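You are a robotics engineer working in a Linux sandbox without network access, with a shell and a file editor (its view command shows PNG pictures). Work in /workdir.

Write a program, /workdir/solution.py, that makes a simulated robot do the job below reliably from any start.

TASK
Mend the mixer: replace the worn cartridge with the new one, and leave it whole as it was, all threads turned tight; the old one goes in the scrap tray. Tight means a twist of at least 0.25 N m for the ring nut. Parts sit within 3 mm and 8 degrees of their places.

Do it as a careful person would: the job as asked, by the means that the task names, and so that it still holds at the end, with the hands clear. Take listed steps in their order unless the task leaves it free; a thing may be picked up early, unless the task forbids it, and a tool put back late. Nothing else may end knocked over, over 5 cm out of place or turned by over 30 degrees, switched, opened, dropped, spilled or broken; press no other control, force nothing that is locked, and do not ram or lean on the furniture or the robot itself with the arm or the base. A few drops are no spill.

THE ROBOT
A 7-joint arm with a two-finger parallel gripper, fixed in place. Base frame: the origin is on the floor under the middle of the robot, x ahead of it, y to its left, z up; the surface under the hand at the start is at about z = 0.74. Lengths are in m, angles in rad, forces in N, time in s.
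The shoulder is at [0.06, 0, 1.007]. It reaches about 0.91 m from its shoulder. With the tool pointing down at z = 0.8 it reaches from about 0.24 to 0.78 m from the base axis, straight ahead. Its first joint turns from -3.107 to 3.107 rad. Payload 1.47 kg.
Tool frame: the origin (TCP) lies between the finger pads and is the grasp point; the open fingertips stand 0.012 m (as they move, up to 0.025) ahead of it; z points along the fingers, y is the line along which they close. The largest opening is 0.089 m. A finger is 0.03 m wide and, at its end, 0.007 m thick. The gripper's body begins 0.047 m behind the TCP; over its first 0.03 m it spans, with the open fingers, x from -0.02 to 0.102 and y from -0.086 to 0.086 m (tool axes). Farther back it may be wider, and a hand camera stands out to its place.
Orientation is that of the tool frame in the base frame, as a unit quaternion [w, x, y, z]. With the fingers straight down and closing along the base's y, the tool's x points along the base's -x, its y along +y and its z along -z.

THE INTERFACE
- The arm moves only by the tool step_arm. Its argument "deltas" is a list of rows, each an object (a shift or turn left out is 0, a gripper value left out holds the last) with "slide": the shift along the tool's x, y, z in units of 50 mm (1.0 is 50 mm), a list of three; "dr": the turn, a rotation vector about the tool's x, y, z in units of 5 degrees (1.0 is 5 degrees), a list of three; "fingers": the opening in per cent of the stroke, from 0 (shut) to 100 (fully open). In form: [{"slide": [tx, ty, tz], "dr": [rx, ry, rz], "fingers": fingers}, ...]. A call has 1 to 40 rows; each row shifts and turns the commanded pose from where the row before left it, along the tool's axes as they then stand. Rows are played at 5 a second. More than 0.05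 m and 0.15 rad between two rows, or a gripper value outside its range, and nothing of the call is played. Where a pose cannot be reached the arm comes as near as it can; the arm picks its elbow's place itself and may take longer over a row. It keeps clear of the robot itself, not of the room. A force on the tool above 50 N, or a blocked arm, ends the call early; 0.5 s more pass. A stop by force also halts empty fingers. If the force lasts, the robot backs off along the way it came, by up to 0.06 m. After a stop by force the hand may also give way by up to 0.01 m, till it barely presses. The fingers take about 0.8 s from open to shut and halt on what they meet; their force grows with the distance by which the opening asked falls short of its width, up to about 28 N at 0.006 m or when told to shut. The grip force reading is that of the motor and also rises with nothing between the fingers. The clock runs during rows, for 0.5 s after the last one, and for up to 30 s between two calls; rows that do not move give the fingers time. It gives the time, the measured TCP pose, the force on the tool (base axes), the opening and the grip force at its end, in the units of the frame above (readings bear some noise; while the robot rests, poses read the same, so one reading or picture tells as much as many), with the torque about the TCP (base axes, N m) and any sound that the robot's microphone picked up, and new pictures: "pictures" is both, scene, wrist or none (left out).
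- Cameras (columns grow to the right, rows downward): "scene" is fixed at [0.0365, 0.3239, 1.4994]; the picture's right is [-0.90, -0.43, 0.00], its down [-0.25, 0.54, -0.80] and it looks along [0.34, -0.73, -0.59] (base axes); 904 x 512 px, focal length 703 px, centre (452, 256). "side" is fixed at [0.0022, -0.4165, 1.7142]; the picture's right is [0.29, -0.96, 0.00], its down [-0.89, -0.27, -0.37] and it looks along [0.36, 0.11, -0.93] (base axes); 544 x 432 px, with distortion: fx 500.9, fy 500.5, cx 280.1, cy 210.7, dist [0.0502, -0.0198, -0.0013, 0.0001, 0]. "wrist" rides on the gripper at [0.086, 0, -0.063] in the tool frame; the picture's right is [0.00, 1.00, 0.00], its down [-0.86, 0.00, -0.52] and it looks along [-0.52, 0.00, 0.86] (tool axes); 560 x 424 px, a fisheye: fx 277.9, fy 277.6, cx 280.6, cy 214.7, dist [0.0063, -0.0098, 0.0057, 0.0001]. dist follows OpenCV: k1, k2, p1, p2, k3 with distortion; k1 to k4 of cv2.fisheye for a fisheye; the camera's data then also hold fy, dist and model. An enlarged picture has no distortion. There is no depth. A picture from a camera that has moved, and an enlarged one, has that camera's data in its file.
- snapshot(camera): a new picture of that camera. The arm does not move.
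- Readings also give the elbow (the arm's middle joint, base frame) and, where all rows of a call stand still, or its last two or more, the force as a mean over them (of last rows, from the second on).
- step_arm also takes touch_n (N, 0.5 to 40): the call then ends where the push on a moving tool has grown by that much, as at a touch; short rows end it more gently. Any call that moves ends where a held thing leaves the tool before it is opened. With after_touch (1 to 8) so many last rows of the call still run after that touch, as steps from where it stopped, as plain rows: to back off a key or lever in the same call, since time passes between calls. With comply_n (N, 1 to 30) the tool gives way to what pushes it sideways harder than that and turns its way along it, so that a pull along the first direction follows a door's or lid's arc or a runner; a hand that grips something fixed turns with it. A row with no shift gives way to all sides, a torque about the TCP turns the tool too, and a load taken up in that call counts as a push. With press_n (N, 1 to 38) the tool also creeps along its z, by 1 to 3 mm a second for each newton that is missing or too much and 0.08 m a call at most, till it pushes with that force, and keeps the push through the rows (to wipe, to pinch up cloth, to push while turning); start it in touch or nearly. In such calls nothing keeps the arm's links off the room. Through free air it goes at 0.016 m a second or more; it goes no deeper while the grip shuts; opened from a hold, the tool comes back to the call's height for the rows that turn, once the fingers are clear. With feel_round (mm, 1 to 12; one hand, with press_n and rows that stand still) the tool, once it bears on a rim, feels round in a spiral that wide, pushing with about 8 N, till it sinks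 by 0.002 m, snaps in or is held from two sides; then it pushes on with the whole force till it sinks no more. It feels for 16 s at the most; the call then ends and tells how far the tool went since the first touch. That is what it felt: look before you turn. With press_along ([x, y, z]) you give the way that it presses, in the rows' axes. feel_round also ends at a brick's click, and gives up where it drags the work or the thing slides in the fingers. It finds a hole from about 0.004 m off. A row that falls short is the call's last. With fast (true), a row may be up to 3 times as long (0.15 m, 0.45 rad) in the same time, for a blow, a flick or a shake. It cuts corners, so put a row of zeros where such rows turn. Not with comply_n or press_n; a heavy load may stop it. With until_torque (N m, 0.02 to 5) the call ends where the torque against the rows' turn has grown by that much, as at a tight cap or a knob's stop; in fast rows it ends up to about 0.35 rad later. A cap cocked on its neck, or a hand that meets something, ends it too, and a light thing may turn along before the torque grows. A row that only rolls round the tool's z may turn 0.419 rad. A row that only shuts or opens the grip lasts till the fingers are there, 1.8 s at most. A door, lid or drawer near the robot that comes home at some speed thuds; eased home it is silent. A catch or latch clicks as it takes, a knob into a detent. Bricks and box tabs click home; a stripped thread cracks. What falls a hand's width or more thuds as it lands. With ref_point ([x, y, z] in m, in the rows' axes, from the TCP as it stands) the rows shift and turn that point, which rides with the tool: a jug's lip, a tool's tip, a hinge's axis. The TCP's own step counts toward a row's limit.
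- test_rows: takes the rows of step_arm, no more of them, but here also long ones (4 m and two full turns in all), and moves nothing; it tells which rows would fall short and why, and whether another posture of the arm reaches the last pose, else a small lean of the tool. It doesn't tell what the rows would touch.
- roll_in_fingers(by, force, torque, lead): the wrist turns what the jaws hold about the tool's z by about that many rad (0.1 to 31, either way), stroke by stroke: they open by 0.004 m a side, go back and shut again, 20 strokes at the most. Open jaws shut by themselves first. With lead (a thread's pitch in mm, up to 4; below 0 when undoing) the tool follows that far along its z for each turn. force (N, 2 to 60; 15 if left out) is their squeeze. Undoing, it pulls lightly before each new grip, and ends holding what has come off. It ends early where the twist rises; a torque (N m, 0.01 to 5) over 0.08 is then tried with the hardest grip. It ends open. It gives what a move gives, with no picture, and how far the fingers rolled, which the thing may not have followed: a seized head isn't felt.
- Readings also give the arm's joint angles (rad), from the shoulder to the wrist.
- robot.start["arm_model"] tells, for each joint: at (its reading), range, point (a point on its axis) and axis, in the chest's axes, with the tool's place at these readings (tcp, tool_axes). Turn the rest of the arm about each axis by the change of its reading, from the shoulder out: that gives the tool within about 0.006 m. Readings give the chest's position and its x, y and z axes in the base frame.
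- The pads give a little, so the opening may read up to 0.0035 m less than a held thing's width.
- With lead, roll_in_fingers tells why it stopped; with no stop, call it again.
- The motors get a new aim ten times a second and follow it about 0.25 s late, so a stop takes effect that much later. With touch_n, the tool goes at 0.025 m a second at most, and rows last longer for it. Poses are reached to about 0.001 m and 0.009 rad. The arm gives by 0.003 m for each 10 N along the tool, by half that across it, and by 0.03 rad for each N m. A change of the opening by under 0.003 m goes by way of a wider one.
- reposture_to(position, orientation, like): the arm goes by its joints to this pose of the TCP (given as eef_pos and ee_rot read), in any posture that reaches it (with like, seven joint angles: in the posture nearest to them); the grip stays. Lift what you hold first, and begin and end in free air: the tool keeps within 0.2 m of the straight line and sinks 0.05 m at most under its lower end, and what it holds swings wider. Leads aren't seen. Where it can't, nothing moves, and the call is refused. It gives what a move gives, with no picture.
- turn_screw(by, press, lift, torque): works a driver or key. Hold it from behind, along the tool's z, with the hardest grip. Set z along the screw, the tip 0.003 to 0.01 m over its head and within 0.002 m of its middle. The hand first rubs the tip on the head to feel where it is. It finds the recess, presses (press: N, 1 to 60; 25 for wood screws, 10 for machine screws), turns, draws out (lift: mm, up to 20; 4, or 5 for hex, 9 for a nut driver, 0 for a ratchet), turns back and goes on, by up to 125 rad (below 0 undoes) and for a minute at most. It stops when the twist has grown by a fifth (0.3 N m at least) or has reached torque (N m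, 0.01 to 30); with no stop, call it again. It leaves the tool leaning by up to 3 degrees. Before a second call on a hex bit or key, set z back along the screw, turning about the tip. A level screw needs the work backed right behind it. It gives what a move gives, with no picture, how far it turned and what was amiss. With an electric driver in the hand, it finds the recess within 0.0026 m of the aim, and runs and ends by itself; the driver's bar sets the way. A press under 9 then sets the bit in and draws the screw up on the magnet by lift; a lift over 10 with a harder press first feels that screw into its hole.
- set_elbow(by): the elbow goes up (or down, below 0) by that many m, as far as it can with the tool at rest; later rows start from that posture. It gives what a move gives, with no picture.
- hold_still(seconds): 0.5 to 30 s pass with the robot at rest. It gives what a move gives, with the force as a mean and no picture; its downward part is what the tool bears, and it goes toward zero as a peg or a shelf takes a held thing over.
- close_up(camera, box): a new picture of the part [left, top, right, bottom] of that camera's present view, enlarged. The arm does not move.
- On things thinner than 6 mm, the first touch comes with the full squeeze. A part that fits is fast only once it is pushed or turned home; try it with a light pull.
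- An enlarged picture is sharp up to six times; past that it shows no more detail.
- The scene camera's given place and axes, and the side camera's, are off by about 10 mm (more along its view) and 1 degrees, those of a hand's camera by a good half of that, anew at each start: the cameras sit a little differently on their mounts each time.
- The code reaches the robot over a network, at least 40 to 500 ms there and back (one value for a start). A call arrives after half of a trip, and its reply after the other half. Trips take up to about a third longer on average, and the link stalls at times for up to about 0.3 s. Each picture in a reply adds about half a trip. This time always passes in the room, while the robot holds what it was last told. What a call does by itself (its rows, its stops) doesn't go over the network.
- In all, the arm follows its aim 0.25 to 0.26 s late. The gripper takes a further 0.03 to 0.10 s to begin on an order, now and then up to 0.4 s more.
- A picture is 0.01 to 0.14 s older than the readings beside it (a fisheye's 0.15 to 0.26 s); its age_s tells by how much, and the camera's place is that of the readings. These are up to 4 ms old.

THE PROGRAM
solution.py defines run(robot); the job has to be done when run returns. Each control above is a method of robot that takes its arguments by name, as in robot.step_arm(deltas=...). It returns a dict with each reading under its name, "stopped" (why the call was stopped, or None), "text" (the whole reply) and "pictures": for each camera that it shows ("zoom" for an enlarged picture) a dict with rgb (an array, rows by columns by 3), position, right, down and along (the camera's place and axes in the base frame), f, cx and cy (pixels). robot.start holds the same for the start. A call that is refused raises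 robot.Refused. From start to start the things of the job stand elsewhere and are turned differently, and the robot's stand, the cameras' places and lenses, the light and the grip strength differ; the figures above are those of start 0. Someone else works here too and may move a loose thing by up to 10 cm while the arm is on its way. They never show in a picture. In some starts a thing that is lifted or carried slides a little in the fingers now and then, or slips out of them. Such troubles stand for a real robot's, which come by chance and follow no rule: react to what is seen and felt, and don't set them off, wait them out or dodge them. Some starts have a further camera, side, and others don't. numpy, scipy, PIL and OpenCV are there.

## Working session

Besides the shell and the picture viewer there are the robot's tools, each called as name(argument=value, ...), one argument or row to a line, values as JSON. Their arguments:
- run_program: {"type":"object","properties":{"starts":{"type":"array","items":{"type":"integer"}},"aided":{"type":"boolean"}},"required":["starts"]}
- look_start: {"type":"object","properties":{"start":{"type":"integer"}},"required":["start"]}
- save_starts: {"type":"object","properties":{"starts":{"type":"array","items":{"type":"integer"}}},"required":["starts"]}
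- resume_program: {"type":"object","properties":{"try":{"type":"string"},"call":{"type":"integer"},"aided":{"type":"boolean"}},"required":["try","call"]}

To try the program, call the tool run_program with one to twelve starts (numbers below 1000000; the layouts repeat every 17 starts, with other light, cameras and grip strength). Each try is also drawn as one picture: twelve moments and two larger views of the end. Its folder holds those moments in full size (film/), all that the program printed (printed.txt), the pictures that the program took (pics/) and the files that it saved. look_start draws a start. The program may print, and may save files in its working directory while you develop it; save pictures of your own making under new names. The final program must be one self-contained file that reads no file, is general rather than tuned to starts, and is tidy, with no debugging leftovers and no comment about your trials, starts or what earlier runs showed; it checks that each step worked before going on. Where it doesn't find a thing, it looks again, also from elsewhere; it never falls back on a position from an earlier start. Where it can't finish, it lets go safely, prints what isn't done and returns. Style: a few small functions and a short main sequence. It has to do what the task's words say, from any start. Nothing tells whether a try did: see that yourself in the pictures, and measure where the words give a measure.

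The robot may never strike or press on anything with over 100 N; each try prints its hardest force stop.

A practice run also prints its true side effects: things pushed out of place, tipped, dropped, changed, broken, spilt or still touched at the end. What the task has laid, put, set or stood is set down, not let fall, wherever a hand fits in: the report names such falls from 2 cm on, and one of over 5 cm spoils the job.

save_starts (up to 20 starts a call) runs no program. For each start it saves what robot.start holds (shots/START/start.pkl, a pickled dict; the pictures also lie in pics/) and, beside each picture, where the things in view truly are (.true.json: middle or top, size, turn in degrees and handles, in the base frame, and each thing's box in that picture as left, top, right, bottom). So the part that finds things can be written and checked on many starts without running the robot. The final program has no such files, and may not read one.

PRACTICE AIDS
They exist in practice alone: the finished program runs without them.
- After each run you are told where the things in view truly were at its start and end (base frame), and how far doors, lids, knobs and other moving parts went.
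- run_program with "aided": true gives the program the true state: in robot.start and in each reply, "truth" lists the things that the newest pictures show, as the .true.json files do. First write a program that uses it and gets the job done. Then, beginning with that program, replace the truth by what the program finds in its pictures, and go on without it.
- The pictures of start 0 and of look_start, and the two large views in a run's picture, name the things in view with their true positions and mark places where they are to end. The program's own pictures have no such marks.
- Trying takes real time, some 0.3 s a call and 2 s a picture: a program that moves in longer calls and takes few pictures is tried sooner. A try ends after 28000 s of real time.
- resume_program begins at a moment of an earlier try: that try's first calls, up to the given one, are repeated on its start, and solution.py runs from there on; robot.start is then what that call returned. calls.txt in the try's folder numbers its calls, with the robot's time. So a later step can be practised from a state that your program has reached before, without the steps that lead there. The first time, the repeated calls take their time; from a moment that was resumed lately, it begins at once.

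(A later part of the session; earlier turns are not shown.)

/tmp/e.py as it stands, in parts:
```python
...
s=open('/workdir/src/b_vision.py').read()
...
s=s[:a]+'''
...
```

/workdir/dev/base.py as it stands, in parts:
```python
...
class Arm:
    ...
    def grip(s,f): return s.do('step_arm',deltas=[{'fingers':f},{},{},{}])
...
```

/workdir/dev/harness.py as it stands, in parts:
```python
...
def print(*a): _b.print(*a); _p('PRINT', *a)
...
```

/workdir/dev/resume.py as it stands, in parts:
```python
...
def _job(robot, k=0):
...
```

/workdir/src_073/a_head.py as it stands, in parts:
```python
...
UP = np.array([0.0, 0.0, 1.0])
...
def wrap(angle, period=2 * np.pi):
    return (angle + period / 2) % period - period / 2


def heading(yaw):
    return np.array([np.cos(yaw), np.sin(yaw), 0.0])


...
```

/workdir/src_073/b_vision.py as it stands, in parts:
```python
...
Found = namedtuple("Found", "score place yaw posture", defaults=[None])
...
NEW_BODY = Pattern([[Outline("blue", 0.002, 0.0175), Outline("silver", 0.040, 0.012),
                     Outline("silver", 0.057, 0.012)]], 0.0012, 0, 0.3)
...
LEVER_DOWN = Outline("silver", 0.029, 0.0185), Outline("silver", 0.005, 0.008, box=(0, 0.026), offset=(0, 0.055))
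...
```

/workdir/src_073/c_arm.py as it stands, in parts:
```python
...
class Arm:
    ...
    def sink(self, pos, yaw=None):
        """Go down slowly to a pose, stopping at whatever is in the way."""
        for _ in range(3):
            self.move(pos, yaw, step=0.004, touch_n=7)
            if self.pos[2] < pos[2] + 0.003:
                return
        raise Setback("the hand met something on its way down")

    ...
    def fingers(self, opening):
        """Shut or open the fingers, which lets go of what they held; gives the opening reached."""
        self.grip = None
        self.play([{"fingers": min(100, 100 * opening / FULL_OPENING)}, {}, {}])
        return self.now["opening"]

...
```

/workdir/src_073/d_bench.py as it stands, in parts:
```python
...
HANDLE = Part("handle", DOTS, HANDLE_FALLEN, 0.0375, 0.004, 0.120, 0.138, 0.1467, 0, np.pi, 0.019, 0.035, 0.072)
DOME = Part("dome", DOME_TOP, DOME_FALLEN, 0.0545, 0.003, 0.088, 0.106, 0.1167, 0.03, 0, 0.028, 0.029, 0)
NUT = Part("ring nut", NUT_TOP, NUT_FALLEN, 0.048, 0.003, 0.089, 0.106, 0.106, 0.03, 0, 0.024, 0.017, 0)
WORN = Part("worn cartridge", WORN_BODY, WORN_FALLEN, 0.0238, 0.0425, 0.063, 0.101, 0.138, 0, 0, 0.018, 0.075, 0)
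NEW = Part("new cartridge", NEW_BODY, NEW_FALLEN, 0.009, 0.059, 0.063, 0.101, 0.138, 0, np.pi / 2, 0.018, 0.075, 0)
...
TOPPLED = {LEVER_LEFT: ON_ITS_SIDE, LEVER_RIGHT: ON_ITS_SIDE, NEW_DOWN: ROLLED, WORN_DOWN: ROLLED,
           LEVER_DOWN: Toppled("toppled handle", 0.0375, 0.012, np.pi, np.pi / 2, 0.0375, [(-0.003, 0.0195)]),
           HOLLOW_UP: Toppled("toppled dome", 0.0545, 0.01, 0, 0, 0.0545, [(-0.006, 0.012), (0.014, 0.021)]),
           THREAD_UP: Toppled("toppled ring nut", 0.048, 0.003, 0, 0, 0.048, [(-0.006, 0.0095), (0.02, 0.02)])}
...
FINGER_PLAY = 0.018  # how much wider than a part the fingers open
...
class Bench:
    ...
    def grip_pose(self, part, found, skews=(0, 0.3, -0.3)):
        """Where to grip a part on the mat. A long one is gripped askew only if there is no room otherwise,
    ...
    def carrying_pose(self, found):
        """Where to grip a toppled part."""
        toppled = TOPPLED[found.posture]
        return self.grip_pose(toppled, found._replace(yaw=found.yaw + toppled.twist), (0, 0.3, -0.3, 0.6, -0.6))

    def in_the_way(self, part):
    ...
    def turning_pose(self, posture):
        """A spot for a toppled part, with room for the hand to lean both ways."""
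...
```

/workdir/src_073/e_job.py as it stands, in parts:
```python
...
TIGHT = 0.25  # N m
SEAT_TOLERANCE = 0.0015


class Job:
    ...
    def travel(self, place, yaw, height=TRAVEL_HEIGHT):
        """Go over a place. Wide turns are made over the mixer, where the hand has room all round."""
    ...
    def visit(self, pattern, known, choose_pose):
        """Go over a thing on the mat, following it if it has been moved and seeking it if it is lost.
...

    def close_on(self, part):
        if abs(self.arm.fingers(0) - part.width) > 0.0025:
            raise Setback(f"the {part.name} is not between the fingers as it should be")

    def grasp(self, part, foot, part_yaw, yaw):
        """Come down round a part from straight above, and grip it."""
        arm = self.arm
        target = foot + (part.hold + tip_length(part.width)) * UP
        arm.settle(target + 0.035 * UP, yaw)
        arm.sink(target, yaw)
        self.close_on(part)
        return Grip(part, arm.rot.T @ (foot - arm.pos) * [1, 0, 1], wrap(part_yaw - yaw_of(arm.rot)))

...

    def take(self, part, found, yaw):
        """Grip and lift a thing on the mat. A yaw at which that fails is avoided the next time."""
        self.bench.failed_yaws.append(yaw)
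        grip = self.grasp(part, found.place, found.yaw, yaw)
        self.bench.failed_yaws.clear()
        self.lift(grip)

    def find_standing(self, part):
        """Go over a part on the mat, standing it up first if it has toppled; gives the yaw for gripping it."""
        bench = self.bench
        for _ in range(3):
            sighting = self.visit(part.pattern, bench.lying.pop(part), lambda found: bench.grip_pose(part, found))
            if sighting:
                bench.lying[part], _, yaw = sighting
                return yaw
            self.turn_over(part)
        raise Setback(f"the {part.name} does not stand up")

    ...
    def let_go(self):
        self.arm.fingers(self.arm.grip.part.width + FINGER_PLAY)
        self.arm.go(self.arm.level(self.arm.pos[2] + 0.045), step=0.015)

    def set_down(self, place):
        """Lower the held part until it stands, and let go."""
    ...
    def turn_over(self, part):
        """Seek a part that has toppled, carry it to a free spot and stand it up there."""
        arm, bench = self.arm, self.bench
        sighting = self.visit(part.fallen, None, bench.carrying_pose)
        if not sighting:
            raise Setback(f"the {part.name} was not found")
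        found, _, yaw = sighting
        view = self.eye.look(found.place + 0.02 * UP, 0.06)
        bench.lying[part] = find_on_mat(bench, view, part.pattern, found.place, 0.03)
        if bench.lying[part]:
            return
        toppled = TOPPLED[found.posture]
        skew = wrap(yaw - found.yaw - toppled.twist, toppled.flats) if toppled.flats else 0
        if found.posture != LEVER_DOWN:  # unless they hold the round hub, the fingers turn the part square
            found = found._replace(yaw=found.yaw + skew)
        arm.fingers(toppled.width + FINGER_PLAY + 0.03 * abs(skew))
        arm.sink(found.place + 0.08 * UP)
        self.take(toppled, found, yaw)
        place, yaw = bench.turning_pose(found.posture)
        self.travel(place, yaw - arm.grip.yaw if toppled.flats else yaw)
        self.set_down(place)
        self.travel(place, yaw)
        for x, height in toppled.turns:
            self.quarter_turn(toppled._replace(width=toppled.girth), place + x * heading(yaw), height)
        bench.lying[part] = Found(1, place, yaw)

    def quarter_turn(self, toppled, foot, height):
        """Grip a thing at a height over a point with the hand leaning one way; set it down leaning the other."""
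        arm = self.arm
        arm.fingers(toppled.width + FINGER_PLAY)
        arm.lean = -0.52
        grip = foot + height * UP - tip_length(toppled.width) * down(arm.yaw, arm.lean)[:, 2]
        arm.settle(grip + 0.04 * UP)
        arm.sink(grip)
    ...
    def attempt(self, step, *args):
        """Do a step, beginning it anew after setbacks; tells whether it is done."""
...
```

View /workdir/m.png

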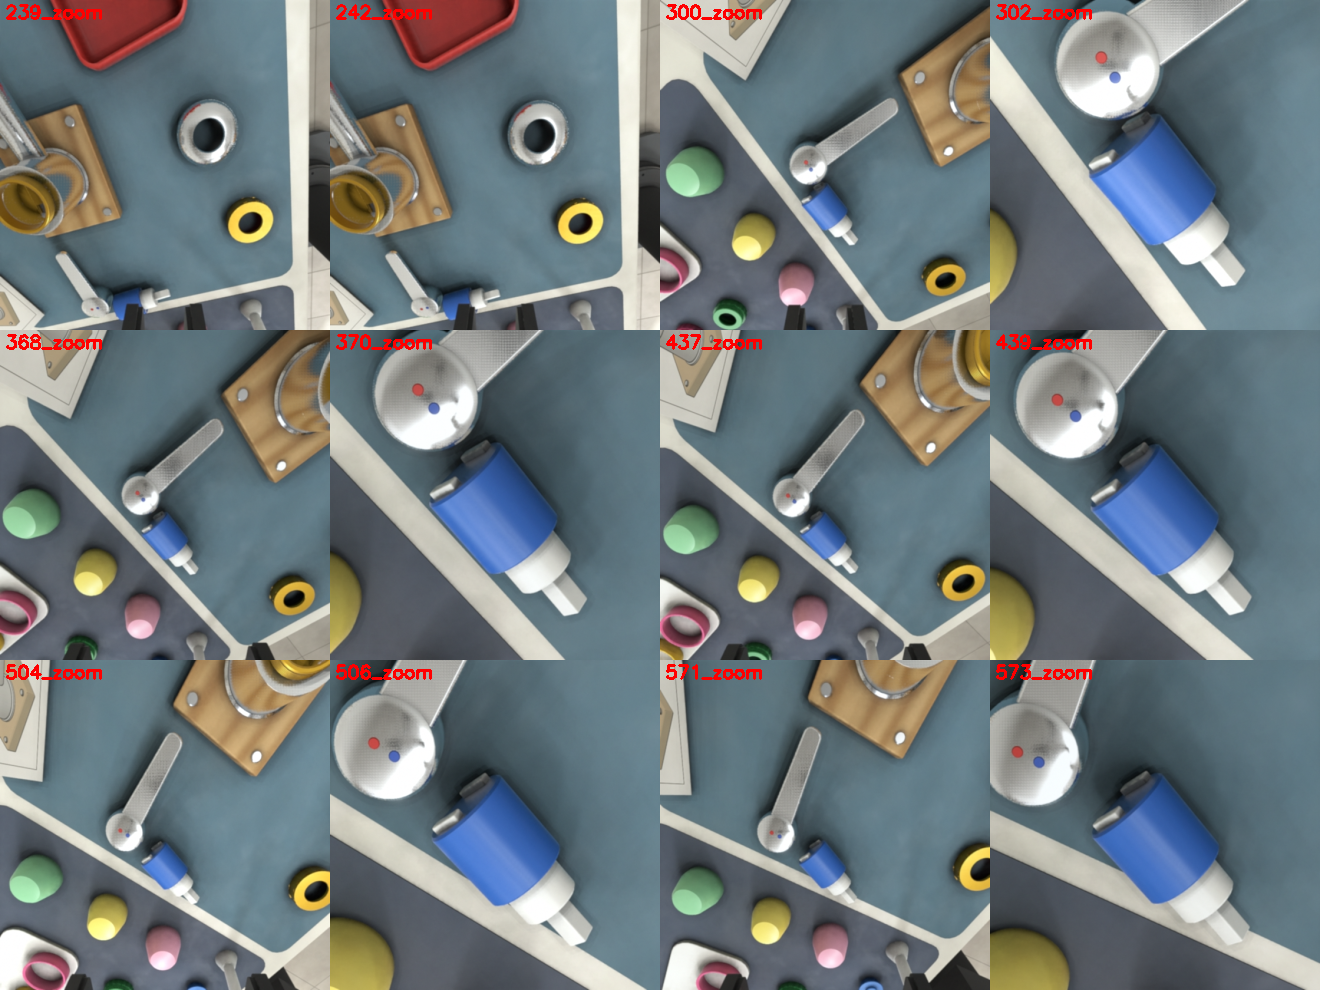

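```bash
cd /workdir && cat dev/offsurvey.py; cat dev/build.sh; ls dev; ls /tmp/*.py | tail -20; sed -n 255,270p runs/073_start1028/calls.txt; grep -n close_up runs/073_start1028/calls.txt | head -20
```

```text
# rebuild the survey of an unaided run from its pictures
import sys, pickle, re
exec(open('/workdir/dev/lib.py').read())
def raw(path):
    c = json.load(open(path[:-4] + '.json')); c = {k: np.array(v) if isinstance(v, list) else v for k, v in c.items()}
    c['rgb'] = np.array(Image.open(path).convert('RGB'))
    r = c['right']; return c, down(np.arctan2(r[1], r[0]) + np.pi / 2)
run = sys.argv[1]; guess = np.array([float(sys.argv[2]), float(sys.argv[3]), 0.74])
fs = [f for f in sorted(glob.glob(f'/workdir/runs/{run}/pics/*.png')) if '/000_' not in f][:13]
eye = Eye.__new__(Eye); eye.balance(View(raw(fs[0])[0]), guess)
S = []; W = []
for f in fs[2:]:
    c, rot = raw(f)
    if 'zoom' in f:
        h = View(c, eye.white).find(DOTS, guess + HANDLE.seat * UP, 0.035)
        if h: S.append((c, rot, dots_of(h.place - HANDLE.seat * UP, h.yaw)))
    else: W.append((c, rot))
err, M, Y = calibrate(S, guess, 0.0001); print(len(S), err * 1000, M, np.degrees(Y))
b = Bench(M, Y, [View(corrected(c, rot, err), eye.white) for c, rot in W])
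pickle.dump(vars(b), open(f'/workdir/runs/{run}/bench.pkl', 'wb'))
open(f'/workdir/runs/{run}/log.txt', 'w').write('EYE ' + json.dumps([err.tolist(), eye.white.tolist(), M.tolist(), Y]) + '\n')
#!/bin/bash
cd /workdir; cat src/[a-e]_*.py > clean.py
if [ "$1" = final ]; then cp clean.py solution.py; else cat clean.py dev/harness.py $1 > solution.py; fi
python3 -c "import runpy;runpy.run_path('clean.py')" && python3 -m pyflakes clean.py 2>/dev/null; wc -l clean.py
aided.py
base.py
build.sh
col.py
col2.py
ctx.sh
ev.py
evall.py
evfall.py
evtop.py
fix.json
geo.py
harness.py
lib.py
mont.py
offsurvey.py
picof.py
pics.py
resume.py
rl.sh
sub.py
sum.py
t1.py
t2.py
t3.py
t4.py
turnmap.py
vis0.py
x_all.py
x_centre.py
x_drop.py
x_lay.py
x_look.py
x_meas.py
x_push.py
x_resid.py
x_right.py
x_right2.py
x_slip.py
x_tip.py
/tmp/e7.py
/tmp/e8.py
/tmp/e9.py
/tmp/ev.py
/tmp/ev2.py
/tmp/g1.py
/tmp/lay.py
/tmp/m1.py
/tmp/m2.py
/tmp/m3.py
/tmp/m4.py
/tmp/pl.py
/tmp/r.py
/tmp/t.py
/tmp/t1.py
/tmp/t2.py
/tmp/t3.py
/tmp/t4.py
/tmp/tail.py
/tmp/x_res.py
255 458.6 s step_arm
256 459.4 s step_arm
257 460.2 s step_arm
258 460.3 s snapshot
259 465.9 s step_arm
260 467.7 s step_arm
261 468.5 s step_arm
262 468.6 s close_up
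263 470.7 s step_arm
264 470.8 s close_up
265 472.7 s step_arm
266 480.5 s step_arm
267 481.3 s step_arm
268 482.1 s step_arm
269 484.5 s step_arm
270 486.1 s step_arm
9:9 9.6 s close_up
12:12 15.0 s close_up
17:17 20.4 s close_up
22:22 25.7 s close_up
27:27 31.0 s close_up
32:32 34.7 s close_up
35:35 39.6 s close_up
38:38 44.5 s close_up
171:171 339.8 s close_up
179:179 355.6 s close_up
184:184 365.1 s close_up
189:189 372.9 s close_up
193:193 381.1 s close_up
204:204 397.7 s close_up
207:207 400.0 s close_up
262:262 468.6 s close_up
264:264 470.8 s close_up
327:327 561.0 s close_up
329:329 563.4 s close_up
393:393 653.3 s close_up
```

```bash
cd /workdir && python3 - <<'EOF'
p='src/e_job.py'; s=open(p).read()
def sub(a,b):
    global s
    assert s.count(a)==1,(a,s.count(a)); s=s.replace(a,b)
sub('''    def close_on(self, part):
        if abs(self.arm.fingers(0) - part.width) > 0.0025:
''','''    def close_on(self, part, slack=0):
        if not -WIDTH_TOLERANCE < self.arm.fingers(0) - part.width < WIDTH_TOLERANCE + slack:
''')
sub('''SEAT_TOLERANCE = 0.0015
''','''SEAT_TOLERANCE, WIDTH_TOLERANCE = 0.0015, 0.0025
''')
sub('''    def grasp(self, part, foot, part_yaw, yaw):''','''    def grasp(self, part, foot, part_yaw, yaw, slack=0):''')
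sub('''        arm.sink(target, yaw)
        self.close_on(part)
''','''        arm.sink(target, yaw)
        self.close_on(part, slack)
''')
sub('''    def take(self, part, found, yaw):''','''    def take(self, part, found, yaw, slack=0):''')
sub('''self.grasp(part, found.place, found.yaw, yaw)''','''self.grasp(part, found.place, found.yaw, yaw, slack)''')
sub('''        bench = self.bench
        for _ in range(3):
            sighting = self.visit(part.pattern''','''        bench = self.bench
        for _ in range(4):
            sighting = self.visit(part.pattern''')
sub('''        self.arm.fingers(self.arm.grip.part.width + FINGER_PLAY)
''','''        self.arm.fingers(max(self.arm.grip.part.width, self.arm.now["opening"]) + FINGER_PLAY)
''')
sub('''        toppled = TOPPLED[found.posture]
        skew = wrap(yaw - found.yaw - toppled.twist, toppled.flats) if toppled.flats else 0
        if found.posture != LEVER_DOWN:  # unless they hold the round hub, the fingers turn the part square
            found = found._replace(yaw=found.yaw + skew)
        arm.fingers(toppled.width + FINGER_PLAY + 0.03 * abs(skew))
        arm.sink(found.place + 0.08 * UP)
        self.take(toppled, found, yaw)
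        place, yaw = bench.turning_pose(found.posture)
        self.travel(place, yaw - arm.grip.yaw if toppled.flats else yaw)
        self.set_down(place)
        self.travel(place, yaw)
        for x, height in toppled.turns:
            self.quarter_turn(toppled._replace(width=toppled.girth), place + x * heading(yaw), height)
        bench.lying[part] = Found(1, place, yaw)
''','''        toppled = TOPPLED[found.posture]
        square = self.take_toppled(found, yaw)
        place, yaw = bench.turning_pose(found.posture)
        self.travel(place, yaw - arm.grip.yaw if toppled.flats else yaw)
        self.set_down(place)
        if square:  # otherwise it is sought and gripped anew, now that it lies free
            self.travel(place, yaw)
            for x, height in toppled.turns:
                self.quarter_turn(toppled._replace(width=toppled.girth), place + x * heading(yaw), height)
            bench.lying[part] = Found(1, place, yaw)

    def take_toppled(self, found, yaw):
        """Lift a toppled part; tells whether it lies square between the fingers and not corner to corner."""
        arm, toppled = self.arm, TOPPLED[found.posture]
        skew = wrap(yaw - found.yaw - toppled.twist, toppled.flats) if toppled.flats else 0
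        if found.posture != LEVER_DOWN:  # unless they hold the round hub, the fingers turn the part
            found = found._replace(yaw=found.yaw + skew)
        arm.fingers(toppled.width + FINGER_PLAY + 0.03 * abs(skew))
        arm.sink(found.place + 0.08 * UP)
        self.take(toppled, found, yaw, slack=0.04 * abs(skew))
        return arm.now["opening"] < toppled.width + WIDTH_TOLERANCE
''')
open(p,'w').write(s)
EOF
python3 dev/offsurvey.py 073_start1028 0.415 0.535; cat dev/harness.py; cat /tmp/x_res.py | cut -c1-200 | tail -25
```

```text
7 [1.3702 1.0602 1.1611 2.4115 3.6762 6.8555] [0.4151 0.5347 0.74  ] -0.20998196994914212


# ======== development harness (not part of the program) ========
import builtins as _b, json as _json, inspect as _ins
_log = open('log.txt', 'w'); _truth = {}; _n = [0]
np.set_printoptions(precision=4, suppress=True, linewidth=200)
def _p(*a): _b.print(*a, file=_log, flush=True)
def print(*a): _b.print(*a); _p('PRINT', *a)
def _who():
    return '>'.join(f.function for f in _ins.stack(0)[::-1] if f.function in ('quarter_turn','make_room','turn_over','survey','find_mixer','feel_top','scan','visit','grasp','lift','set_down','park','scrap','insert','unscrew','screw_on','centre_cartridge','tighten','recover','travel','let_go','pick_from_mat','pick_from_mixer'))
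class _Spy:
    def __init__(s, robot):
        s._r = robot; s.start = robot.start; s.Refused = robot.Refused; s._note(robot.start)
    def _note(s, r):
        for t in r.get('truth') or []: _truth[t['name']] = dict(t, n=_n[0])
    def __getattr__(s, name):
        def call(**k):
            r = getattr(s._r, name)(**k); _n[0] += 1; s._note(r)
            if name in ('snapshot', 'close_up'):
                _p('PIC', _json.dumps({'tag': _who(), 'n': _n[0], 'truth': {n: t for n, t in _truth.items() if any(w in n for w in ('cartridge','dome','mixer','nut','scrap','leaflet'))}}))
            else:
                R = Rotation.from_quat(np.roll(r['ee_rot'], -1)).as_matrix()
                _p('  #%d' % _n[0], name[:4], _who(), *[a for a in k if a not in ('deltas','position','orientation','like')], 't%.0f' % r['t'], r['eef_pos'], 'y%.1f' % np.degrees(yaw_of(R)), 'F', r['force'], 'T', r['torque'][2], 'o', r['opening'], 'j', *(r['joint angles'] if 'quarter_turn' in _who() else (r['joint angles'][2], r['joint angles'][6])), r.get('heard', ''), (r['stopped'] or '')[:70])
            return r
        return call
_NAMES = {id(DOTS): 'mixer handle', id(DOME_TOP): 'dome cover', id(NUT_TOP): 'ring nut', id(NEW_BODY): 'new cartridge', id(WORN_BODY): 'worn cartridge', id(TRAY_RIM): 'scrap', id(BOARD): 'board', id(HANDLE_FALLEN): 'toppled', id(NUT_FALLEN): 'fallen nut', id(DOME_FALLEN): 'fallen dome', id(NEW_FALLEN): 'fallen new', id(WORN_FALLEN): 'fallen worn'}
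def _where(name):
    t = _truth[name]; yaw = np.radians(t['yaw']); p = np.array(t.get('centre') or t['top'])
    return (p - 0.036 * heading(yaw) if name == 'mixer handle' else p), yaw, t.get('tilt')
_find = View.find
def _spy_find(self, pattern, near, reach, *a, **k):
    f = _find(self, pattern, near, reach, *a, **k); name = _NAMES.get(id(pattern), '?'); e = ''
    if f and name in _truth:
        p, y, tilt = _where(name); yy = cartridge_yaw(self, f.place) if name == 'new cartridge' else f.yaw if pattern.period else None
        e = 'err %.1f' % (apart(p, f.place) * 1000) + ('' if yy is None else ' yaw %.1f' % np.degrees(wrap(2 * (yy - y)) / 2))
    _p('FIND', _n[0], name, 'reach %.3f' % reach, 'none' if not f else '%.2f %s' % (f.score, f.place), e)
    return f
View.find = _spy_find
_cal = calibrate
def calibrate(*a):
    o = _cal(*a); _p('CAL', len(a[0]), o[0] * 1000, o[1], '%.1f' % np.degrees(o[2])); return o
_feel = feel_top
def feel_top(arm, m, part, *a):
    o = _feel(arm, m, part, *a); _p('FEEL', part.name, '%.1f' % (o * 1000), arm.snapped); return o
_best = Bench.best_pose
def _spy_best(self, part, boxes, places, yaws, costs, *sh):
    o = _best(self, part, boxes, places, yaws, costs, *sh)
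    o = (*o, clearance(np.vstack([self.obstacles, *sh, *self.neighbours(part).values()]), boxes, o[0][None], o[1])[0])
    _p('POSE', part.name, len(places), np.round((o[0] - self.mixer) @ turn(self.yaw * UP), 3)[:2], 'yaw %.0f room %.3f' % (np.degrees(wrap(o[1] - self.yaw)), o[2]))
    if len(places) > 100 and False:
        im = np.zeros((420, 420, 3), np.uint8)
        for pts, col in ((self.spots, (80, 80, 0)), (self.obstacles[self.obstacles[:, 2] < 0.05], (0, 255, 255)), (self.obstacles[self.obstacles[:, 2] > 0.05], (0, 0, 255)), (o[0][None], (255, 255, 255))):
            for q in (pts - self.mixer) @ turn(self.yaw * UP): cv2.circle(im, (int(210 + q[0] * 500), int(210 - q[1] * 500)), 2, col, -1)
        cv2.imwrite('map.png', im)
    return o[:2]
Bench.best_pose = _spy_best
_survey = survey
def survey(arm, eye):
    b = _survey(arm, eye); import pickle; pickle.dump({k: ({p.name: f and tuple(f[:3]) for p, f in v.items()} if k == 'lying' else v and tuple(v[:3]) if k == 'tray' else v) for k, v in vars(b).items()}, open('bench.pkl', 'wb')); _p('EYE', _json.dumps([eye.error.tolist(), eye.white.tolist(), b.mixer.tolist(), b.yaw])); return b
_run = run
def run(robot):
    _run(_Spy(robot))

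_DATA = [('[[-0.00206738314817894, -0.0009016556931950693, -0.0014598696221299365, -0.0002450507190298416, 0.004378010663520154, -0.00047365866346977257], [181.8993341355097, 180.2725399241728, 181.95
def _job(robot, k=0):
    import pickle, base64, zlib
    robot.start['pictures'] = robot.snapshot(camera='wrist')['pictures']
    arm = Arm(robot); eye = Eye(arm); e = _json.loads(_DATA[k][0]); eye.error, eye.white = np.array(e[0]), np.array(e[1])
    d = pickle.loads(zlib.decompress(base64.b64decode(_DATA[k][1]))); b = Bench.__new__(Bench); vars(b).update(d)
    b.away = heading(b.yaw + np.pi / 2) * np.sign(b.mixer @ heading(b.yaw + np.pi / 2))
    b.tray = b.tray and Found(*b.tray); b.lying = {p: f and Found(*f) for p in (NEW,) for f in [d['lying'].get(p.name)]}
    _p('EYE', _DATA[k][0])
    return Job(arm, eye, b)
def _st(job, name):
    job.arm.robot.snapshot(camera='wrist'); t = _truth[name]; return t['centre'], t['yaw'], t.get('tilt')
_qt = Job.quarter_turn
def _dqt(self, toppled, foot, h):
    _qt(self, toppled, foot, h); print('TURNED', foot, np.degrees(self.arm.yaw).round(), _st(self, 'mixer handle'))
Job.quarter_turn = _dqt
Job.scan0 = Job.scan
Job.scan = lambda self, p: self.scan0(p) if p is not DOTS else iter(())
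TRIES = 3
def _run(robot):
    job = _job(robot); arm = job.arm; b = job.bench
    b.lying[HANDLE] = Found(1, np.array([0.365, -0.236, 0.74]), 2.4)
    print(job.attempt(job.remove, HANDLE), _st(job, 'mixer handle'))
```

```bash
cd /workdir && cat > /tmp/b1.py <<'EOF'
_co = Job.close_on
def _dco(self, part, slack=0):
    try: _co(self, part, slack)
    finally: print('CLOSED', part.name, 'opening', self.arm.now['opening'], 'skew %.2f' % (slack / 0.04))
Job.close_on = _dco
Job.scan0 = Job.scan
Job.scan = lambda self, p: self.scan0(p) if p is not NEW_BODY else iter(())
TRIES = 3
def _run(robot):
    job = _job(robot); arm = job.arm; b = job.bench
    P = lambda x, y, yaw=0: Found(1, np.array([x, y, 0.74]), yaw)
    b.lying = {HANDLE: P(0.254, 0.565), DOME: P(0.415, 0.384), NUT: P(0.316, 0.355), WORN: P(0.548, 0.434), NEW: None}
    print(job.attempt(job.install, NEW))
EOF
python3 dev/resume.py 073_start1028 /tmp/b1.py
```

```text
1153 clean.py
```

resume_program(
  try="073_start1028",
  call=257,
  aided=true,
)

```text
start 1028: the program ran to its end; ended at 810 s after 153 calls; force stops 0; side effects: none; picture: runs/074_start1028/film.png
truly, at the start (base frame, m): new cartridge middle [0.365, 0.438, 0.777], turned -15.0 degrees; dome cover middle [0.415, 0.535, 0.843], turned 0.0 degrees; mixer handle middle [0.451, 0.535, 0.878], turned 0.0 degrees; scrap top [0.546, 0.433, 0.744], turned -82.0 degrees; carrier handle middle [0.177, 0.365, 0.828], turned 0.0 degrees
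truly, at the end (base frame, m): new cartridge middle [0.277, 0.417, 0.758], turned -48.0 degrees; ring nut middle [0.323, 0.361, 0.748], turned -96.0 degrees; dome cover middle [0.415, 0.384, 0.754], turned -45.0 degrees; mixer handle middle [0.29, 0.564, 0.758], turned 0.0 degrees; worn cartridge middle [0.548, 0.434, 0.781], turned 63.0 degrees; scrap top [0.546, 0.433, 0.744], turned -82.0 degrees; carrier handle middle [0.177, 0.365, 0.828], turned 0.0 degrees; pink hood middle [0.155, 0.455, 0.763], turned 0.0 degrees; vent insert middle [0.107, 0.365, 0.749], turned 0.0 degrees; yellow hood middle [0.155, 0.535, 0.763], turned 0.0 degrees; vent insert middle [0.041, 0.365, 0.749], turned 0.0 degrees; green collar middle [0.04, 0.46, 0.749], turned 0.0 degrees; green hood middle [0.155, 0.62, 0.763], turned 0.0 degrees; scrap tray middle [0.546, 0.433, 0.754], turned -82.0 degrees; vent insert middle [-0.025, 0.365, 0.749], turned 0.0 degrees; pink collar middle [-0.045, 0.46, 0.749], turned 0.0 degrees
Setback: the hand met something on its way down
CLOSED toppled cartridge opening 0.0476 skew 0.70
CLOSED toppled cartridge opening 0.0477 skew 0.66
CLOSED toppled cartridge opening 0.0475 skew 0.66
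CLOSED toppled cartridge opening 0.0477 skew 0.57
Setback: the new cartridge does not stand up
CLOSED toppled cartridge opening 0.0463 skew 0.69
Setback: the toppled cartridge slipped out of the fingers
False
```

```bash
cd /workdir && grep -v "^  #\|^PIC" runs/074_start1028/log.txt | cut -c1-150 | grep -v "none" | head -90
```

```text
EYE [[0.0013701877449748144, 0.001060204689576084, 0.0011610909626630674, 0.0024115029012851705, 0.0036761906073396874, 0.006855466748951721], [213.43
FIND 4 fallen new reach 0.250 0.66 [0.2481 0.5237 0.74  ] 
POSE toppled cartridge 1 [-0.167 -0.012] yaw -55 room -0.029
FIND 8 fallen new reach 0.110 0.75 [0.2436 0.524  0.74  ] 
PRINT Setback: the hand met something on its way down
FIND 25 fallen new reach 0.250 0.68 [0.2479 0.5235 0.74  ] 
POSE toppled cartridge 1 [-0.167 -0.012] yaw 57 room -0.030
FIND 29 fallen new reach 0.110 0.73 [0.2439 0.5185 0.74  ] 
PRINT CLOSED toppled cartridge opening 0.0476 skew 0.70
POSE toppled cartridge 1411 [-0.149 -0.141] yaw -90 room -0.007
FIND 52 fallen new reach 0.250 0.69 [0.2626 0.3955 0.74  ] 
POSE toppled cartridge 1 [-0.152 -0.14 ] yaw -25 room 0.002
FIND 56 fallen new reach 0.110 0.73 [0.2646 0.3985 0.74  ] 
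PRINT CLOSED toppled cartridge opening 0.0477 skew 0.66
POSE toppled cartridge 1411 [-0.149 -0.141] yaw -90 room -0.007
FIND 81 fallen new reach 0.250 0.54 [0.2611 0.3877 0.74  ] 
POSE toppled cartridge 1 [-0.153 -0.148] yaw 24 room -0.006
FIND 85 fallen new reach 0.110 0.69 [0.2649 0.3885 0.74  ] 
PRINT CLOSED toppled cartridge opening 0.0475 skew 0.66
POSE toppled cartridge 1411 [-0.149 -0.141] yaw -90 room -0.007
FIND 111 fallen new reach 0.250 0.69 [0.2541 0.3932 0.74  ] 
POSE toppled cartridge 1 [-0.16  -0.142] yaw -30 room -0.009
FIND 115 fallen new reach 0.110 0.76 [0.2571 0.3962 0.74  ] 
PRINT CLOSED toppled cartridge opening 0.0477 skew 0.57
POSE toppled cartridge 1411 [-0.149 -0.141] yaw -90 room -0.007
PRINT Setback: the new cartridge does not stand up
FIND 140 fallen new reach 0.250 0.56 [0.2619 0.3882 0.74  ] 
POSE toppled cartridge 1 [-0.153 -0.147] yaw 20 room -0.001
FIND 144 fallen new reach 0.110 0.67 [0.2654 0.3895 0.74  ] 
PRINT CLOSED toppled cartridge opening 0.0463 skew 0.69
PRINT Setback: the toppled cartridge slipped out of the fingers
PRINT False
```

```bash
cd /workdir && cp src_073/*.py src/ && python3 - <<'EOF'
def edit(p, pairs):
    s=open(p).read()
    for a,b in pairs:
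        assert s.count(a)==1,(a,s.count(a)); s=s.replace(a,b)
    open(p,'w').write(s)
edit('src/d_bench.py', [('''        """Where to grip a toppled part."""
        toppled = TOPPLED[found.posture]
        return self.grip_pose(toppled, found._replace(yaw=found.yaw + toppled.twist), (0, 0.3, -0.3, 0.6, -0.6))
''','''        """Where to grip a toppled part. Only the handle's round hub can be gripped askew without jamming."""
        toppled = TOPPLED[found.posture]
        skews = (0, 0.3, -0.3, 0.6, -0.6) if found.posture == LEVER_DOWN else (0,)
        return self.grip_pose(toppled, found._replace(yaw=found.yaw + toppled.twist), skews)
''')])
edit('src/e_job.py', [('''        skew = wrap(yaw - found.yaw - toppled.twist, toppled.flats) if toppled.flats else 0
        if found.posture != LEVER_DOWN:  # unless they hold the round hub, the fingers turn the part square
            found = found._replace(yaw=found.yaw + skew)
        arm.fingers(toppled.width + FINGER_PLAY + 0.03 * abs(skew))
''','''        if toppled.flats and found.posture != LEVER_DOWN:
            yaw += wrap(found.yaw + toppled.twist - yaw, toppled.flats)
        arm.fingers(toppled.width + FINGER_PLAY)
''')])
EOF
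sed -i "s/def _dco(self, part, slack=0)/def _dco(self, part)/; s/_co(self, part, slack)/_co(self, part)/; s/, 'skew %.2f' % (slack \/ 0.04))/)/" /tmp/b1.py && cat /tmp/b1.py && python3 dev/resume.py 073_start1028 /tmp/b1.py; diff -r src src_073
```

```text
_co = Job.close_on
def _dco(self, part):
    try: _co(self, part)
    finally: print('CLOSED', part.name, 'opening', self.arm.now['opening'])
Job.close_on = _dco
Job.scan0 = Job.scan
Job.scan = lambda self, p: self.scan0(p) if p is not NEW_BODY else iter(())
TRIES = 3
def _run(robot):
    job = _job(robot); arm = job.arm; b = job.bench
    P = lambda x, y, yaw=0: Found(1, np.array([x, y, 0.74]), yaw)
    b.lying = {HANDLE: P(0.254, 0.565), DOME: P(0.415, 0.384), NUT: P(0.316, 0.355), WORN: P(0.548, 0.434), NEW: None}
    print(job.attempt(job.install, NEW))
1146 clean.py
diff -r src/d_bench.py src_073/d_bench.py
127c127
<         """Where to grip a toppled part. Only the handle's round hub can be gripped askew without jamming."""
---
>         """Where to grip a toppled part."""
129,130c129
<         skews = (0, 0.3, -0.3, 0.6, -0.6) if found.posture == LEVER_DOWN else (0,)
<         return self.grip_pose(toppled, found._replace(yaw=found.yaw + toppled.twist), skews)
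---
>         return self.grip_pose(toppled, found._replace(yaw=found.yaw + toppled.twist), (0, 0.3, -0.3, 0.6, -0.6))
diff -r src/e_job.py src_073/e_job.py
174,176c174,177
<         if toppled.flats and found.posture != LEVER_DOWN:
<             yaw += wrap(found.yaw + toppled.twist - yaw, toppled.flats)
<         arm.fingers(toppled.width + FINGER_PLAY)
---
>         skew = wrap(yaw - found.yaw - toppled.twist, toppled.flats) if toppled.flats else 0
>         if found.posture != LEVER_DOWN:  # unless they hold the round hub, the fingers turn the part square
>             found = found._replace(yaw=found.yaw + skew)
>         arm.fingers(toppled.width + FINGER_PLAY + 0.03 * abs(skew))
```

resume_program(
  try="073_start1028",
  call=257,
  aided=true,
)

```text
start 1028: the program ran to its end; ended at 627 s after 81 calls; force stops 0; side effects: bb handle tipped; bb handle was pushed out of place; picture: runs/075_start1028/film.png
truly, at the start (base frame, m): new cartridge middle [0.365, 0.438, 0.777], turned -15.0 degrees; dome cover middle [0.415, 0.535, 0.843], turned 0.0 degrees; mixer handle middle [0.451, 0.535, 0.878], turned 0.0 degrees; scrap top [0.546, 0.433, 0.744], turned -82.0 degrees; carrier handle middle [0.177, 0.365, 0.828], turned 0.0 degrees
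truly, at the end (base frame, m): new cartridge middle [0.415, 0.535, 0.84], turned 1.0 degrees; ring nut middle [0.316, 0.355, 0.748], turned -91.0 degrees; dome cover middle [0.415, 0.384, 0.754], turned -45.0 degrees; mixer handle middle [0.29, 0.565, 0.758], turned 0.0 degrees; worn cartridge middle [0.548, 0.434, 0.781], turned 63.0 degrees; scrap top [0.546, 0.433, 0.744], turned -82.0 degrees; scrap tray middle [0.546, 0.433, 0.754], turned -82.0 degrees; tap leaflet middle [0.423, 0.801, 0.873], turned 16.0 degrees; yellow hood middle [0.155, 0.535, 0.763], turned 0.0 degrees; pink hood middle [0.155, 0.455, 0.763], turned 0.0 degrees; green hood middle [0.155, 0.62, 0.763], turned 0.0 degrees; vent insert middle [0.103, 0.373, 0.749], turned -6.0 degrees; green collar middle [0.04, 0.46, 0.749], turned 0.0 degrees; carrier handle middle [0.08, 0.34, 0.755], turned 110.0 degrees
CLOSED toppled cartridge opening 0.0347
CLOSED toppled cartridge opening 0.0346
CLOSED new cartridge opening 0.0091
True
```

```bash
cd /workdir && grep -v "^PIC" runs/075_start1028/log.txt | cut -c1-210 | head -70; ls runs/075_start1028/film runs/075_start1028/pics | tail -50 | tr '\n' ' '
```

```text
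EYE [[0.0013701877449748144, 0.001060204689576084, 0.0011610909626630674, 0.0024115029012851705, 0.0036761906073396874, 0.006855466748951721], [213.43385605585007, 210.91266706878062, 207.26543154035295], [0.41
  #2 step pick_from_mat>turn_over>visit>scan>travel t461 [0.4152, 0.5346, 1.0204] y-75.5 F [-0.1, -0.2, -0.9] T -0.03 o 0.0178 j -0.129 2.267  
  #3 step pick_from_mat>turn_over>visit>scan t462 [0.4152, 0.5346, 1.0202] y-75.5 F [0.0, -0.3, 0.7] T 0.0 o 0.0178 j -0.129 2.267  
FIND 4 fallen new reach 0.250 0.69 [0.2489 0.524  0.74  ] 
POSE toppled cartridge 1 [-0.166 -0.011] yaw 90 room -0.032
  #5 step pick_from_mat>turn_over>visit>travel t469 [0.4153, 0.5352, 0.9615] y89.9 F [0.3, 0.2, 0.9] T 0.0 o 0.0178 j 0.344 -0.476  
  #6 step pick_from_mat>turn_over>visit>travel t471 [0.249, 0.5254, 0.9616] y89.7 F [-0.7, -0.6, 0.5] T -0.03 o 0.0178 j 0.442 -0.237  
  #7 step pick_from_mat>turn_over>visit t472 [0.2486, 0.5257, 0.9614] y89.7 F [-0.3, -0.7, -0.5] T 0.01 o 0.0178 j 0.442 -0.239  
FIND 8 fallen new reach 0.110 0.72 [0.2429 0.5172 0.74  ] 
POSE toppled cartridge 1 [-0.172 -0.018] yaw 92 room -0.040
  #9 step pick_from_mat>turn_over>visit>travel t474 [0.2433, 0.5169, 0.9591] y91.2 F [-0.4, 0.3, -0.2] T -0.03 o 0.0178 j 0.449 -0.267  
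  #10 step pick_from_mat>turn_over>visit t475 [0.2432, 0.5171, 0.9592] y91.2 F [-0.7, -0.5, 1.1] T -0.04 o 0.0178 j 0.449 -0.267  
FIND 11 fallen new reach 0.110 0.71 [0.2434 0.5175 0.74  ] 
  #12 step pick_from_mat>turn_over t478 [0.2432, 0.5171, 0.9592] y91.2 F [-0.1, -0.8, -0.1] T 0.01 o 0.0178 j 0.449 -0.267  
FIND 13 new cartridge reach 0.030 0.37 [0.2447 0.5013 0.74  ] err 2.8
  #14 step pick_from_mat>turn_over t480 [0.2432, 0.5171, 0.9592] y91.2 F [0.7, 0.2, -0.5] T 0.01 o 0.0528 j 0.449 -0.267  
  #15 step pick_from_mat>turn_over touch_n t487 [0.2427, 0.5166, 0.8202] y91.2 F [-0.6, -0.1, 0.4] T 0.02 o 0.0528 j 0.403 -0.194  
  #16 step pick_from_mat>turn_over>grasp t488 [0.2427, 0.5179, 0.8072] y98.2 F [-0.2, 0.3, 0.1] T 0.0 o 0.0528 j 0.417 -0.293  
  #17 step pick_from_mat>turn_over>grasp t489 [0.243, 0.518, 0.807] y98.0 F [0.6, 1.3, -0.1] T 0.01 o 0.0528 j 0.415 -0.293  
  #18 step pick_from_mat>turn_over>grasp touch_n t492 [0.2432, 0.5171, 0.771] y98.0 F [-0.7, -1.1, -0.4] T 0.0 o 0.0528 j 0.387 -0.267  
  #19 step pick_from_mat>turn_over>grasp t493 [0.2432, 0.5171, 0.7712] y98.0 F [0.0, 0.2, 0.7] T -0.04 o 0.0347 j 0.389 -0.267  
PRINT CLOSED toppled cartridge opening 0.0347
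  #20 step pick_from_mat>turn_over>lift t495 [0.2434, 0.5177, 0.7837] y98.0 F [-0.2, 0.1, -0.3] T 0.01 o 0.0347 j 0.4 -0.276  
  #21 step pick_from_mat>turn_over>lift t498 [0.2442, 0.516, 0.9607] y98.0 F [1.4, -0.1, -0.7] T 0.01 o 0.0347 j 0.49 -0.38  
POSE toppled cartridge 1411 [-0.149 -0.141] yaw -90 room -0.007
  #22 step pick_from_mat>turn_over>travel t509 [0.2661, 0.3937, 0.9602] y90.2 F [0.2, 0.3, -0.4] T 0.01 o 0.0343 j 0.424 -0.52  
  #23 step pick_from_mat>turn_over>set_down t513 [0.2658, 0.3948, 0.7893] y90.2 F [0.5, 0.2, -0.5] T 0.03 o 0.0343 j 0.403 -0.363  
  #24 step pick_from_mat>turn_over>set_down touch_n t516 [0.2655, 0.3943, 0.7721] y90.2 F [0.5, -0.4, -0.5] T 0.05 o 0.0343 j 0.386 -0.335  stopped in row 11: the force on the tool changed by as much as was ask
  #25 step pick_from_mat>turn_over>set_down press_n t518 [0.2658, 0.3947, 0.772] y90.2 F [-0.7, -1.2, 3.7] T -0.02 o 0.0343 j 0.384 -0.333  
  #26 step pick_from_mat>turn_over>set_down>let_go t520 [0.2658, 0.3947, 0.7721] y90.2 F [0.0, 0.2, 0.9] T 0.0 o 0.0535 j 0.384 -0.335  
  #27 step pick_from_mat>turn_over>set_down>let_go t521 [0.2642, 0.3952, 0.816] y90.2 F [0.4, 0.4, -0.1] T 0.04 o 0.0535 j 0.426 -0.382  
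  #28 step pick_from_mat>turn_over>travel t523 [0.2655, 0.3958, 0.9603] y90.2 F [0.4, -1.2, -0.4] T -0.01 o 0.0535 j 0.445 -0.506  
  #29 step pick_from_mat>turn_over>travel t525 [0.4161, 0.5346, 0.9582] y90.2 F [-0.1, -1.1, 0.0] T 0.0 o 0.0535 j 0.379 -0.469  
  #30 step pick_from_mat>turn_over>travel t530 [0.4157, 0.5338, 0.9581] y-90.5 F [-0.2, 0.5, -0.9] T -0.02 o 0.0535 j -0.136 2.517  
  #31 step pick_from_mat>turn_over>travel t532 [0.2665, 0.3957, 0.9582] y-89.8 F [-0.1, -0.2, 0.5] T 0.0 o 0.0535 j -0.093 2.663  
  #32 step pick_from_mat>turn_over>quarter_turn t534 [0.2671, 0.3949, 0.9582] y-89.8 F [-0.2, 0.1, 0.0] T 0.01 o 0.0535 j 1.183 -0.066 -0.093 2.142 -0.007 1.068 2.662  
  #33 step pick_from_mat>turn_over>quarter_turn t536 [0.2645, 0.383, 0.8158] y-89.9 F [-0.3, 0.0, 0.8] T 0.01 o 0.0535 j 1.293 0.049 -0.169 2.574 1.4 0.23 1.356  
  #34 step pick_from_mat>turn_over>quarter_turn t536 [0.2644, 0.3829, 0.8156] y-89.9 F [1.2, -0.3, -0.3] T -0.02 o 0.0535 j 1.293 0.051 -0.169 2.576 1.4 0.23 1.356  
  #35 step pick_from_mat>turn_over>quarter_turn t537 [0.2652, 0.3819, 0.8154] y-90.0 F [0.5, 0.1, -0.2] T 0.0 o 0.0535 j 1.292 0.049 -0.169 2.576 1.4 0.23 1.354  
  #36 step pick_from_mat>turn_over>quarter_turn t538 [0.2649, 0.3821, 0.8166] y-90.0 F [-0.1, -0.7, 0.0] T -0.02 o 0.0535 j 1.292 0.045 -0.171 2.578 1.391 0.23 1.363  
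  #37 step pick_from_mat>turn_over>quarter_turn touch_n t541 [0.2654, 0.3818, 0.776] y-89.8 F [0.1, 0.1, 0.5] T 0.05 o 0.0535 j 1.361 0.194 -0.237 2.508 1.705 0.253 1.059  
  #38 step pick_from_mat>turn_over>quarter_turn t542 [0.2652, 0.3818, 0.7761] y-89.8 F [0.5, 0.1, 0.4] T -0.02 o 0.0346 j 1.361 0.194 -0.237 2.51 1.703 0.253 1.061  
PRINT CLOSED toppled cartridge opening 0.0346
  #39 step pick_from_mat>turn_over>quarter_turn t544 [0.2659, 0.3822, 0.7908] y-90.0 F [-0.1, -0.9, -0.6] T -0.04 o 0.0346 j 1.358 0.141 -0.237 2.532 1.606 0.248 1.157  
  #40 step pick_from_mat>turn_over>quarter_turn t547 [0.2654, 0.3834, 0.7903] y-89.7 F [-0.6, 0.3, -0.3] T 0.02 o 0.0346 j 1.553 0.986 -0.456 1.33 -0.021 1.817 2.67  
  #41 step pick_from_mat>turn_over>quarter_turn touch_n t551 [0.2655, 0.3829, 0.7802] y-89.9 F [0.2, -0.4, 0.6] T 0.01 o 0.0346 j 1.55 1.005 -0.45 1.328 -0.016 1.801 2.674  stopped in row 15: the force on the t
  #42 step pick_from_mat>turn_over>quarter_turn press_n press_along t553 [0.2657, 0.3832, 0.7799] y-89.9 F [-1.0, -1.0, 7.1] T 0.0 o 0.0346 j 1.548 1.012 -0.45 1.318 -0.017 1.81 2.676  
  #43 step pick_from_mat>turn_over>quarter_turn t555 [0.2656, 0.3832, 0.78] y-89.9 F [-0.2, 0.2, 0.5] T -0.01 o 0.0532 j 1.548 1.012 -0.45 1.318 -0.017 1.81 2.676  
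  #44 step pick_from_mat>turn_over>quarter_turn t557 [0.2652, 0.4101, 0.7791] y-89.9 F [-0.7, 0.8, 0.8] T 0.01 o 0.0532 j 1.517 1.1 -0.435 1.136 0.002 1.888 2.679  
  #45 step pick_from_mat>turn_over>quarter_turn t559 [0.2658, 0.4094, 0.9601] y-89.8 F [-0.8, -0.2, -0.2] T 0.02 o 0.0532 j 1.632 -0.037 -0.524 2.098 -0.016 1.072 2.684  
POSE new cartridge 1 [-0.149 -0.141] yaw 0 room 0.026
  #46 repo pick_from_mat>visit>travel t561 [0.2657, 0.4098, 0.96] y-89.8 F [0.6, 1.4, -0.2] T 0.01 o 0.0532 j 0.365 2.66  
  #47 step pick_from_mat>visit>travel t563 [0.4147, 0.5353, 0.9606] y-89.8 F [0.2, 0.8, 0.4] T 0.01 o 0.0532 j 0.342 2.656  
  #48 step pick_from_mat>visit>travel t566 [0.4152, 0.5348, 0.9599] y-0.1 F [-0.2, -0.1, 0.7] T 0.0 o 0.0532 j 0.609 1.18  
  #49 step pick_from_mat>visit>travel t568 [0.2649, 0.3956, 0.9609] y-0.1 F [0.5, -0.2, -0.4] T -0.01 o 0.0536 j 0.737 1.037  
  #50 step pick_from_mat>visit t569 [0.2651, 0.3959, 0.9609] y-0.1 F [-0.2, 1.0, -0.7] T 0.03 o 0.0532 j 0.737 1.037  
FIND 51 new cartridge reach 0.110 0.57 [0.265  0.3655 0.74  ] err 0.5 yaw 0.7
POSE new cartridge 1 [-0.15 -0.17] yaw 35 room -0.006
  #52 repo pick_from_mat>visit>travel t571 [0.2653, 0.3957, 0.9606] y-0.1 F [0.8, -0.4, 0.7] T -0.04 o 0.0532 j 0.044 1.093  
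  #53 step pick_from_mat>visit>travel t573 [0.4167, 0.5342, 0.9595] y-0.1 F [0.5, -0.1, -0.5] T 0.0 o 0.0538 j 0.017 0.99  
  #54 step pick_from_mat>visit>travel t575 [0.414, 0.5348, 0.961] y34.8 F [0.1, -1.0, -0.1] T 0.0 o 0.0535 j 0.126 0.415  
  #55 step pick_from_mat>visit>travel t577 [0.2657, 0.3659, 0.9605] y34.7 F [0.3, -0.2, -0.2] T 0.03 o 0.0535 j 0.175 0.424  
  #56 step pick_from_mat>visit t578 [0.2662, 0.3666, 0.9603] y34.7 F [-0.7, -0.8, 0.4] T 0.02 o 0.0535 j 0.175 0.424  
FIND 57 new cartridge reach 0.110 0.58 [0.265  0.3653 0.74  ] err 0.3 yaw -0.8
  #58 step pick_from_mat t579 [0.2662, 0.3666, 0.9603] y34.7 F [1.0, 0.4, 0.5] T -0.01 o 0.0274 j 0.175 0.424  
  #59 step pick_from_mat touch_n t584 [0.2625, 0.3654, 0.8788] y34.7 F [-0.2, -0.1, -0.3] T -0.03 o 0.0274 j 0.197 0.457  
  #60 step pick_from_mat t585 [0.2625, 0.3655, 0.8791] y34.7 F [0.2, -0.9, -0.3] T 0.01 o 0.0274 j 0.197 0.457  
FIND 61 new cartridge reach 0.015 0.49 [0.2653 0.365  0.74  ] err 0.3 yaw -0.3
  #62 step pick_from_mat>grasp t586 [0.2643, 0.3644, 0.8586] y35.2 F [0.0, 0.2, 0.5] T -0.02 o 0.0274 j 0.195 0.436  
  #63 step pick_from_mat>grasp t587 [0.2653, 0.3649, 0.8582] y35.2 F [-0.3, 0.0, -0.1] T 0.02 o 0.0274 j 0.194 0.436  
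runs/075_start1028/film: 00_459s.png 01_487s.png 02_487s.png 03_513s.png 04_513s.png 05_541s.png 06_541s.png 07_571s.png 08_571s.png 09_602s.png 10_602s.png 11_627s.png  runs/075_start1028/pics: 298_wrist.json 298_wrist.png 301_wrist.json 301_wrist.png 305_zoom.json 305_zoom.png 308_zoom.json 308_zoom.png 310_zoom.json 310_zoom.png 351_zoom.json 351_zoom.png 358_zoom.json 358_zoom.png 362_zoom.json 362_zoom.png 
```

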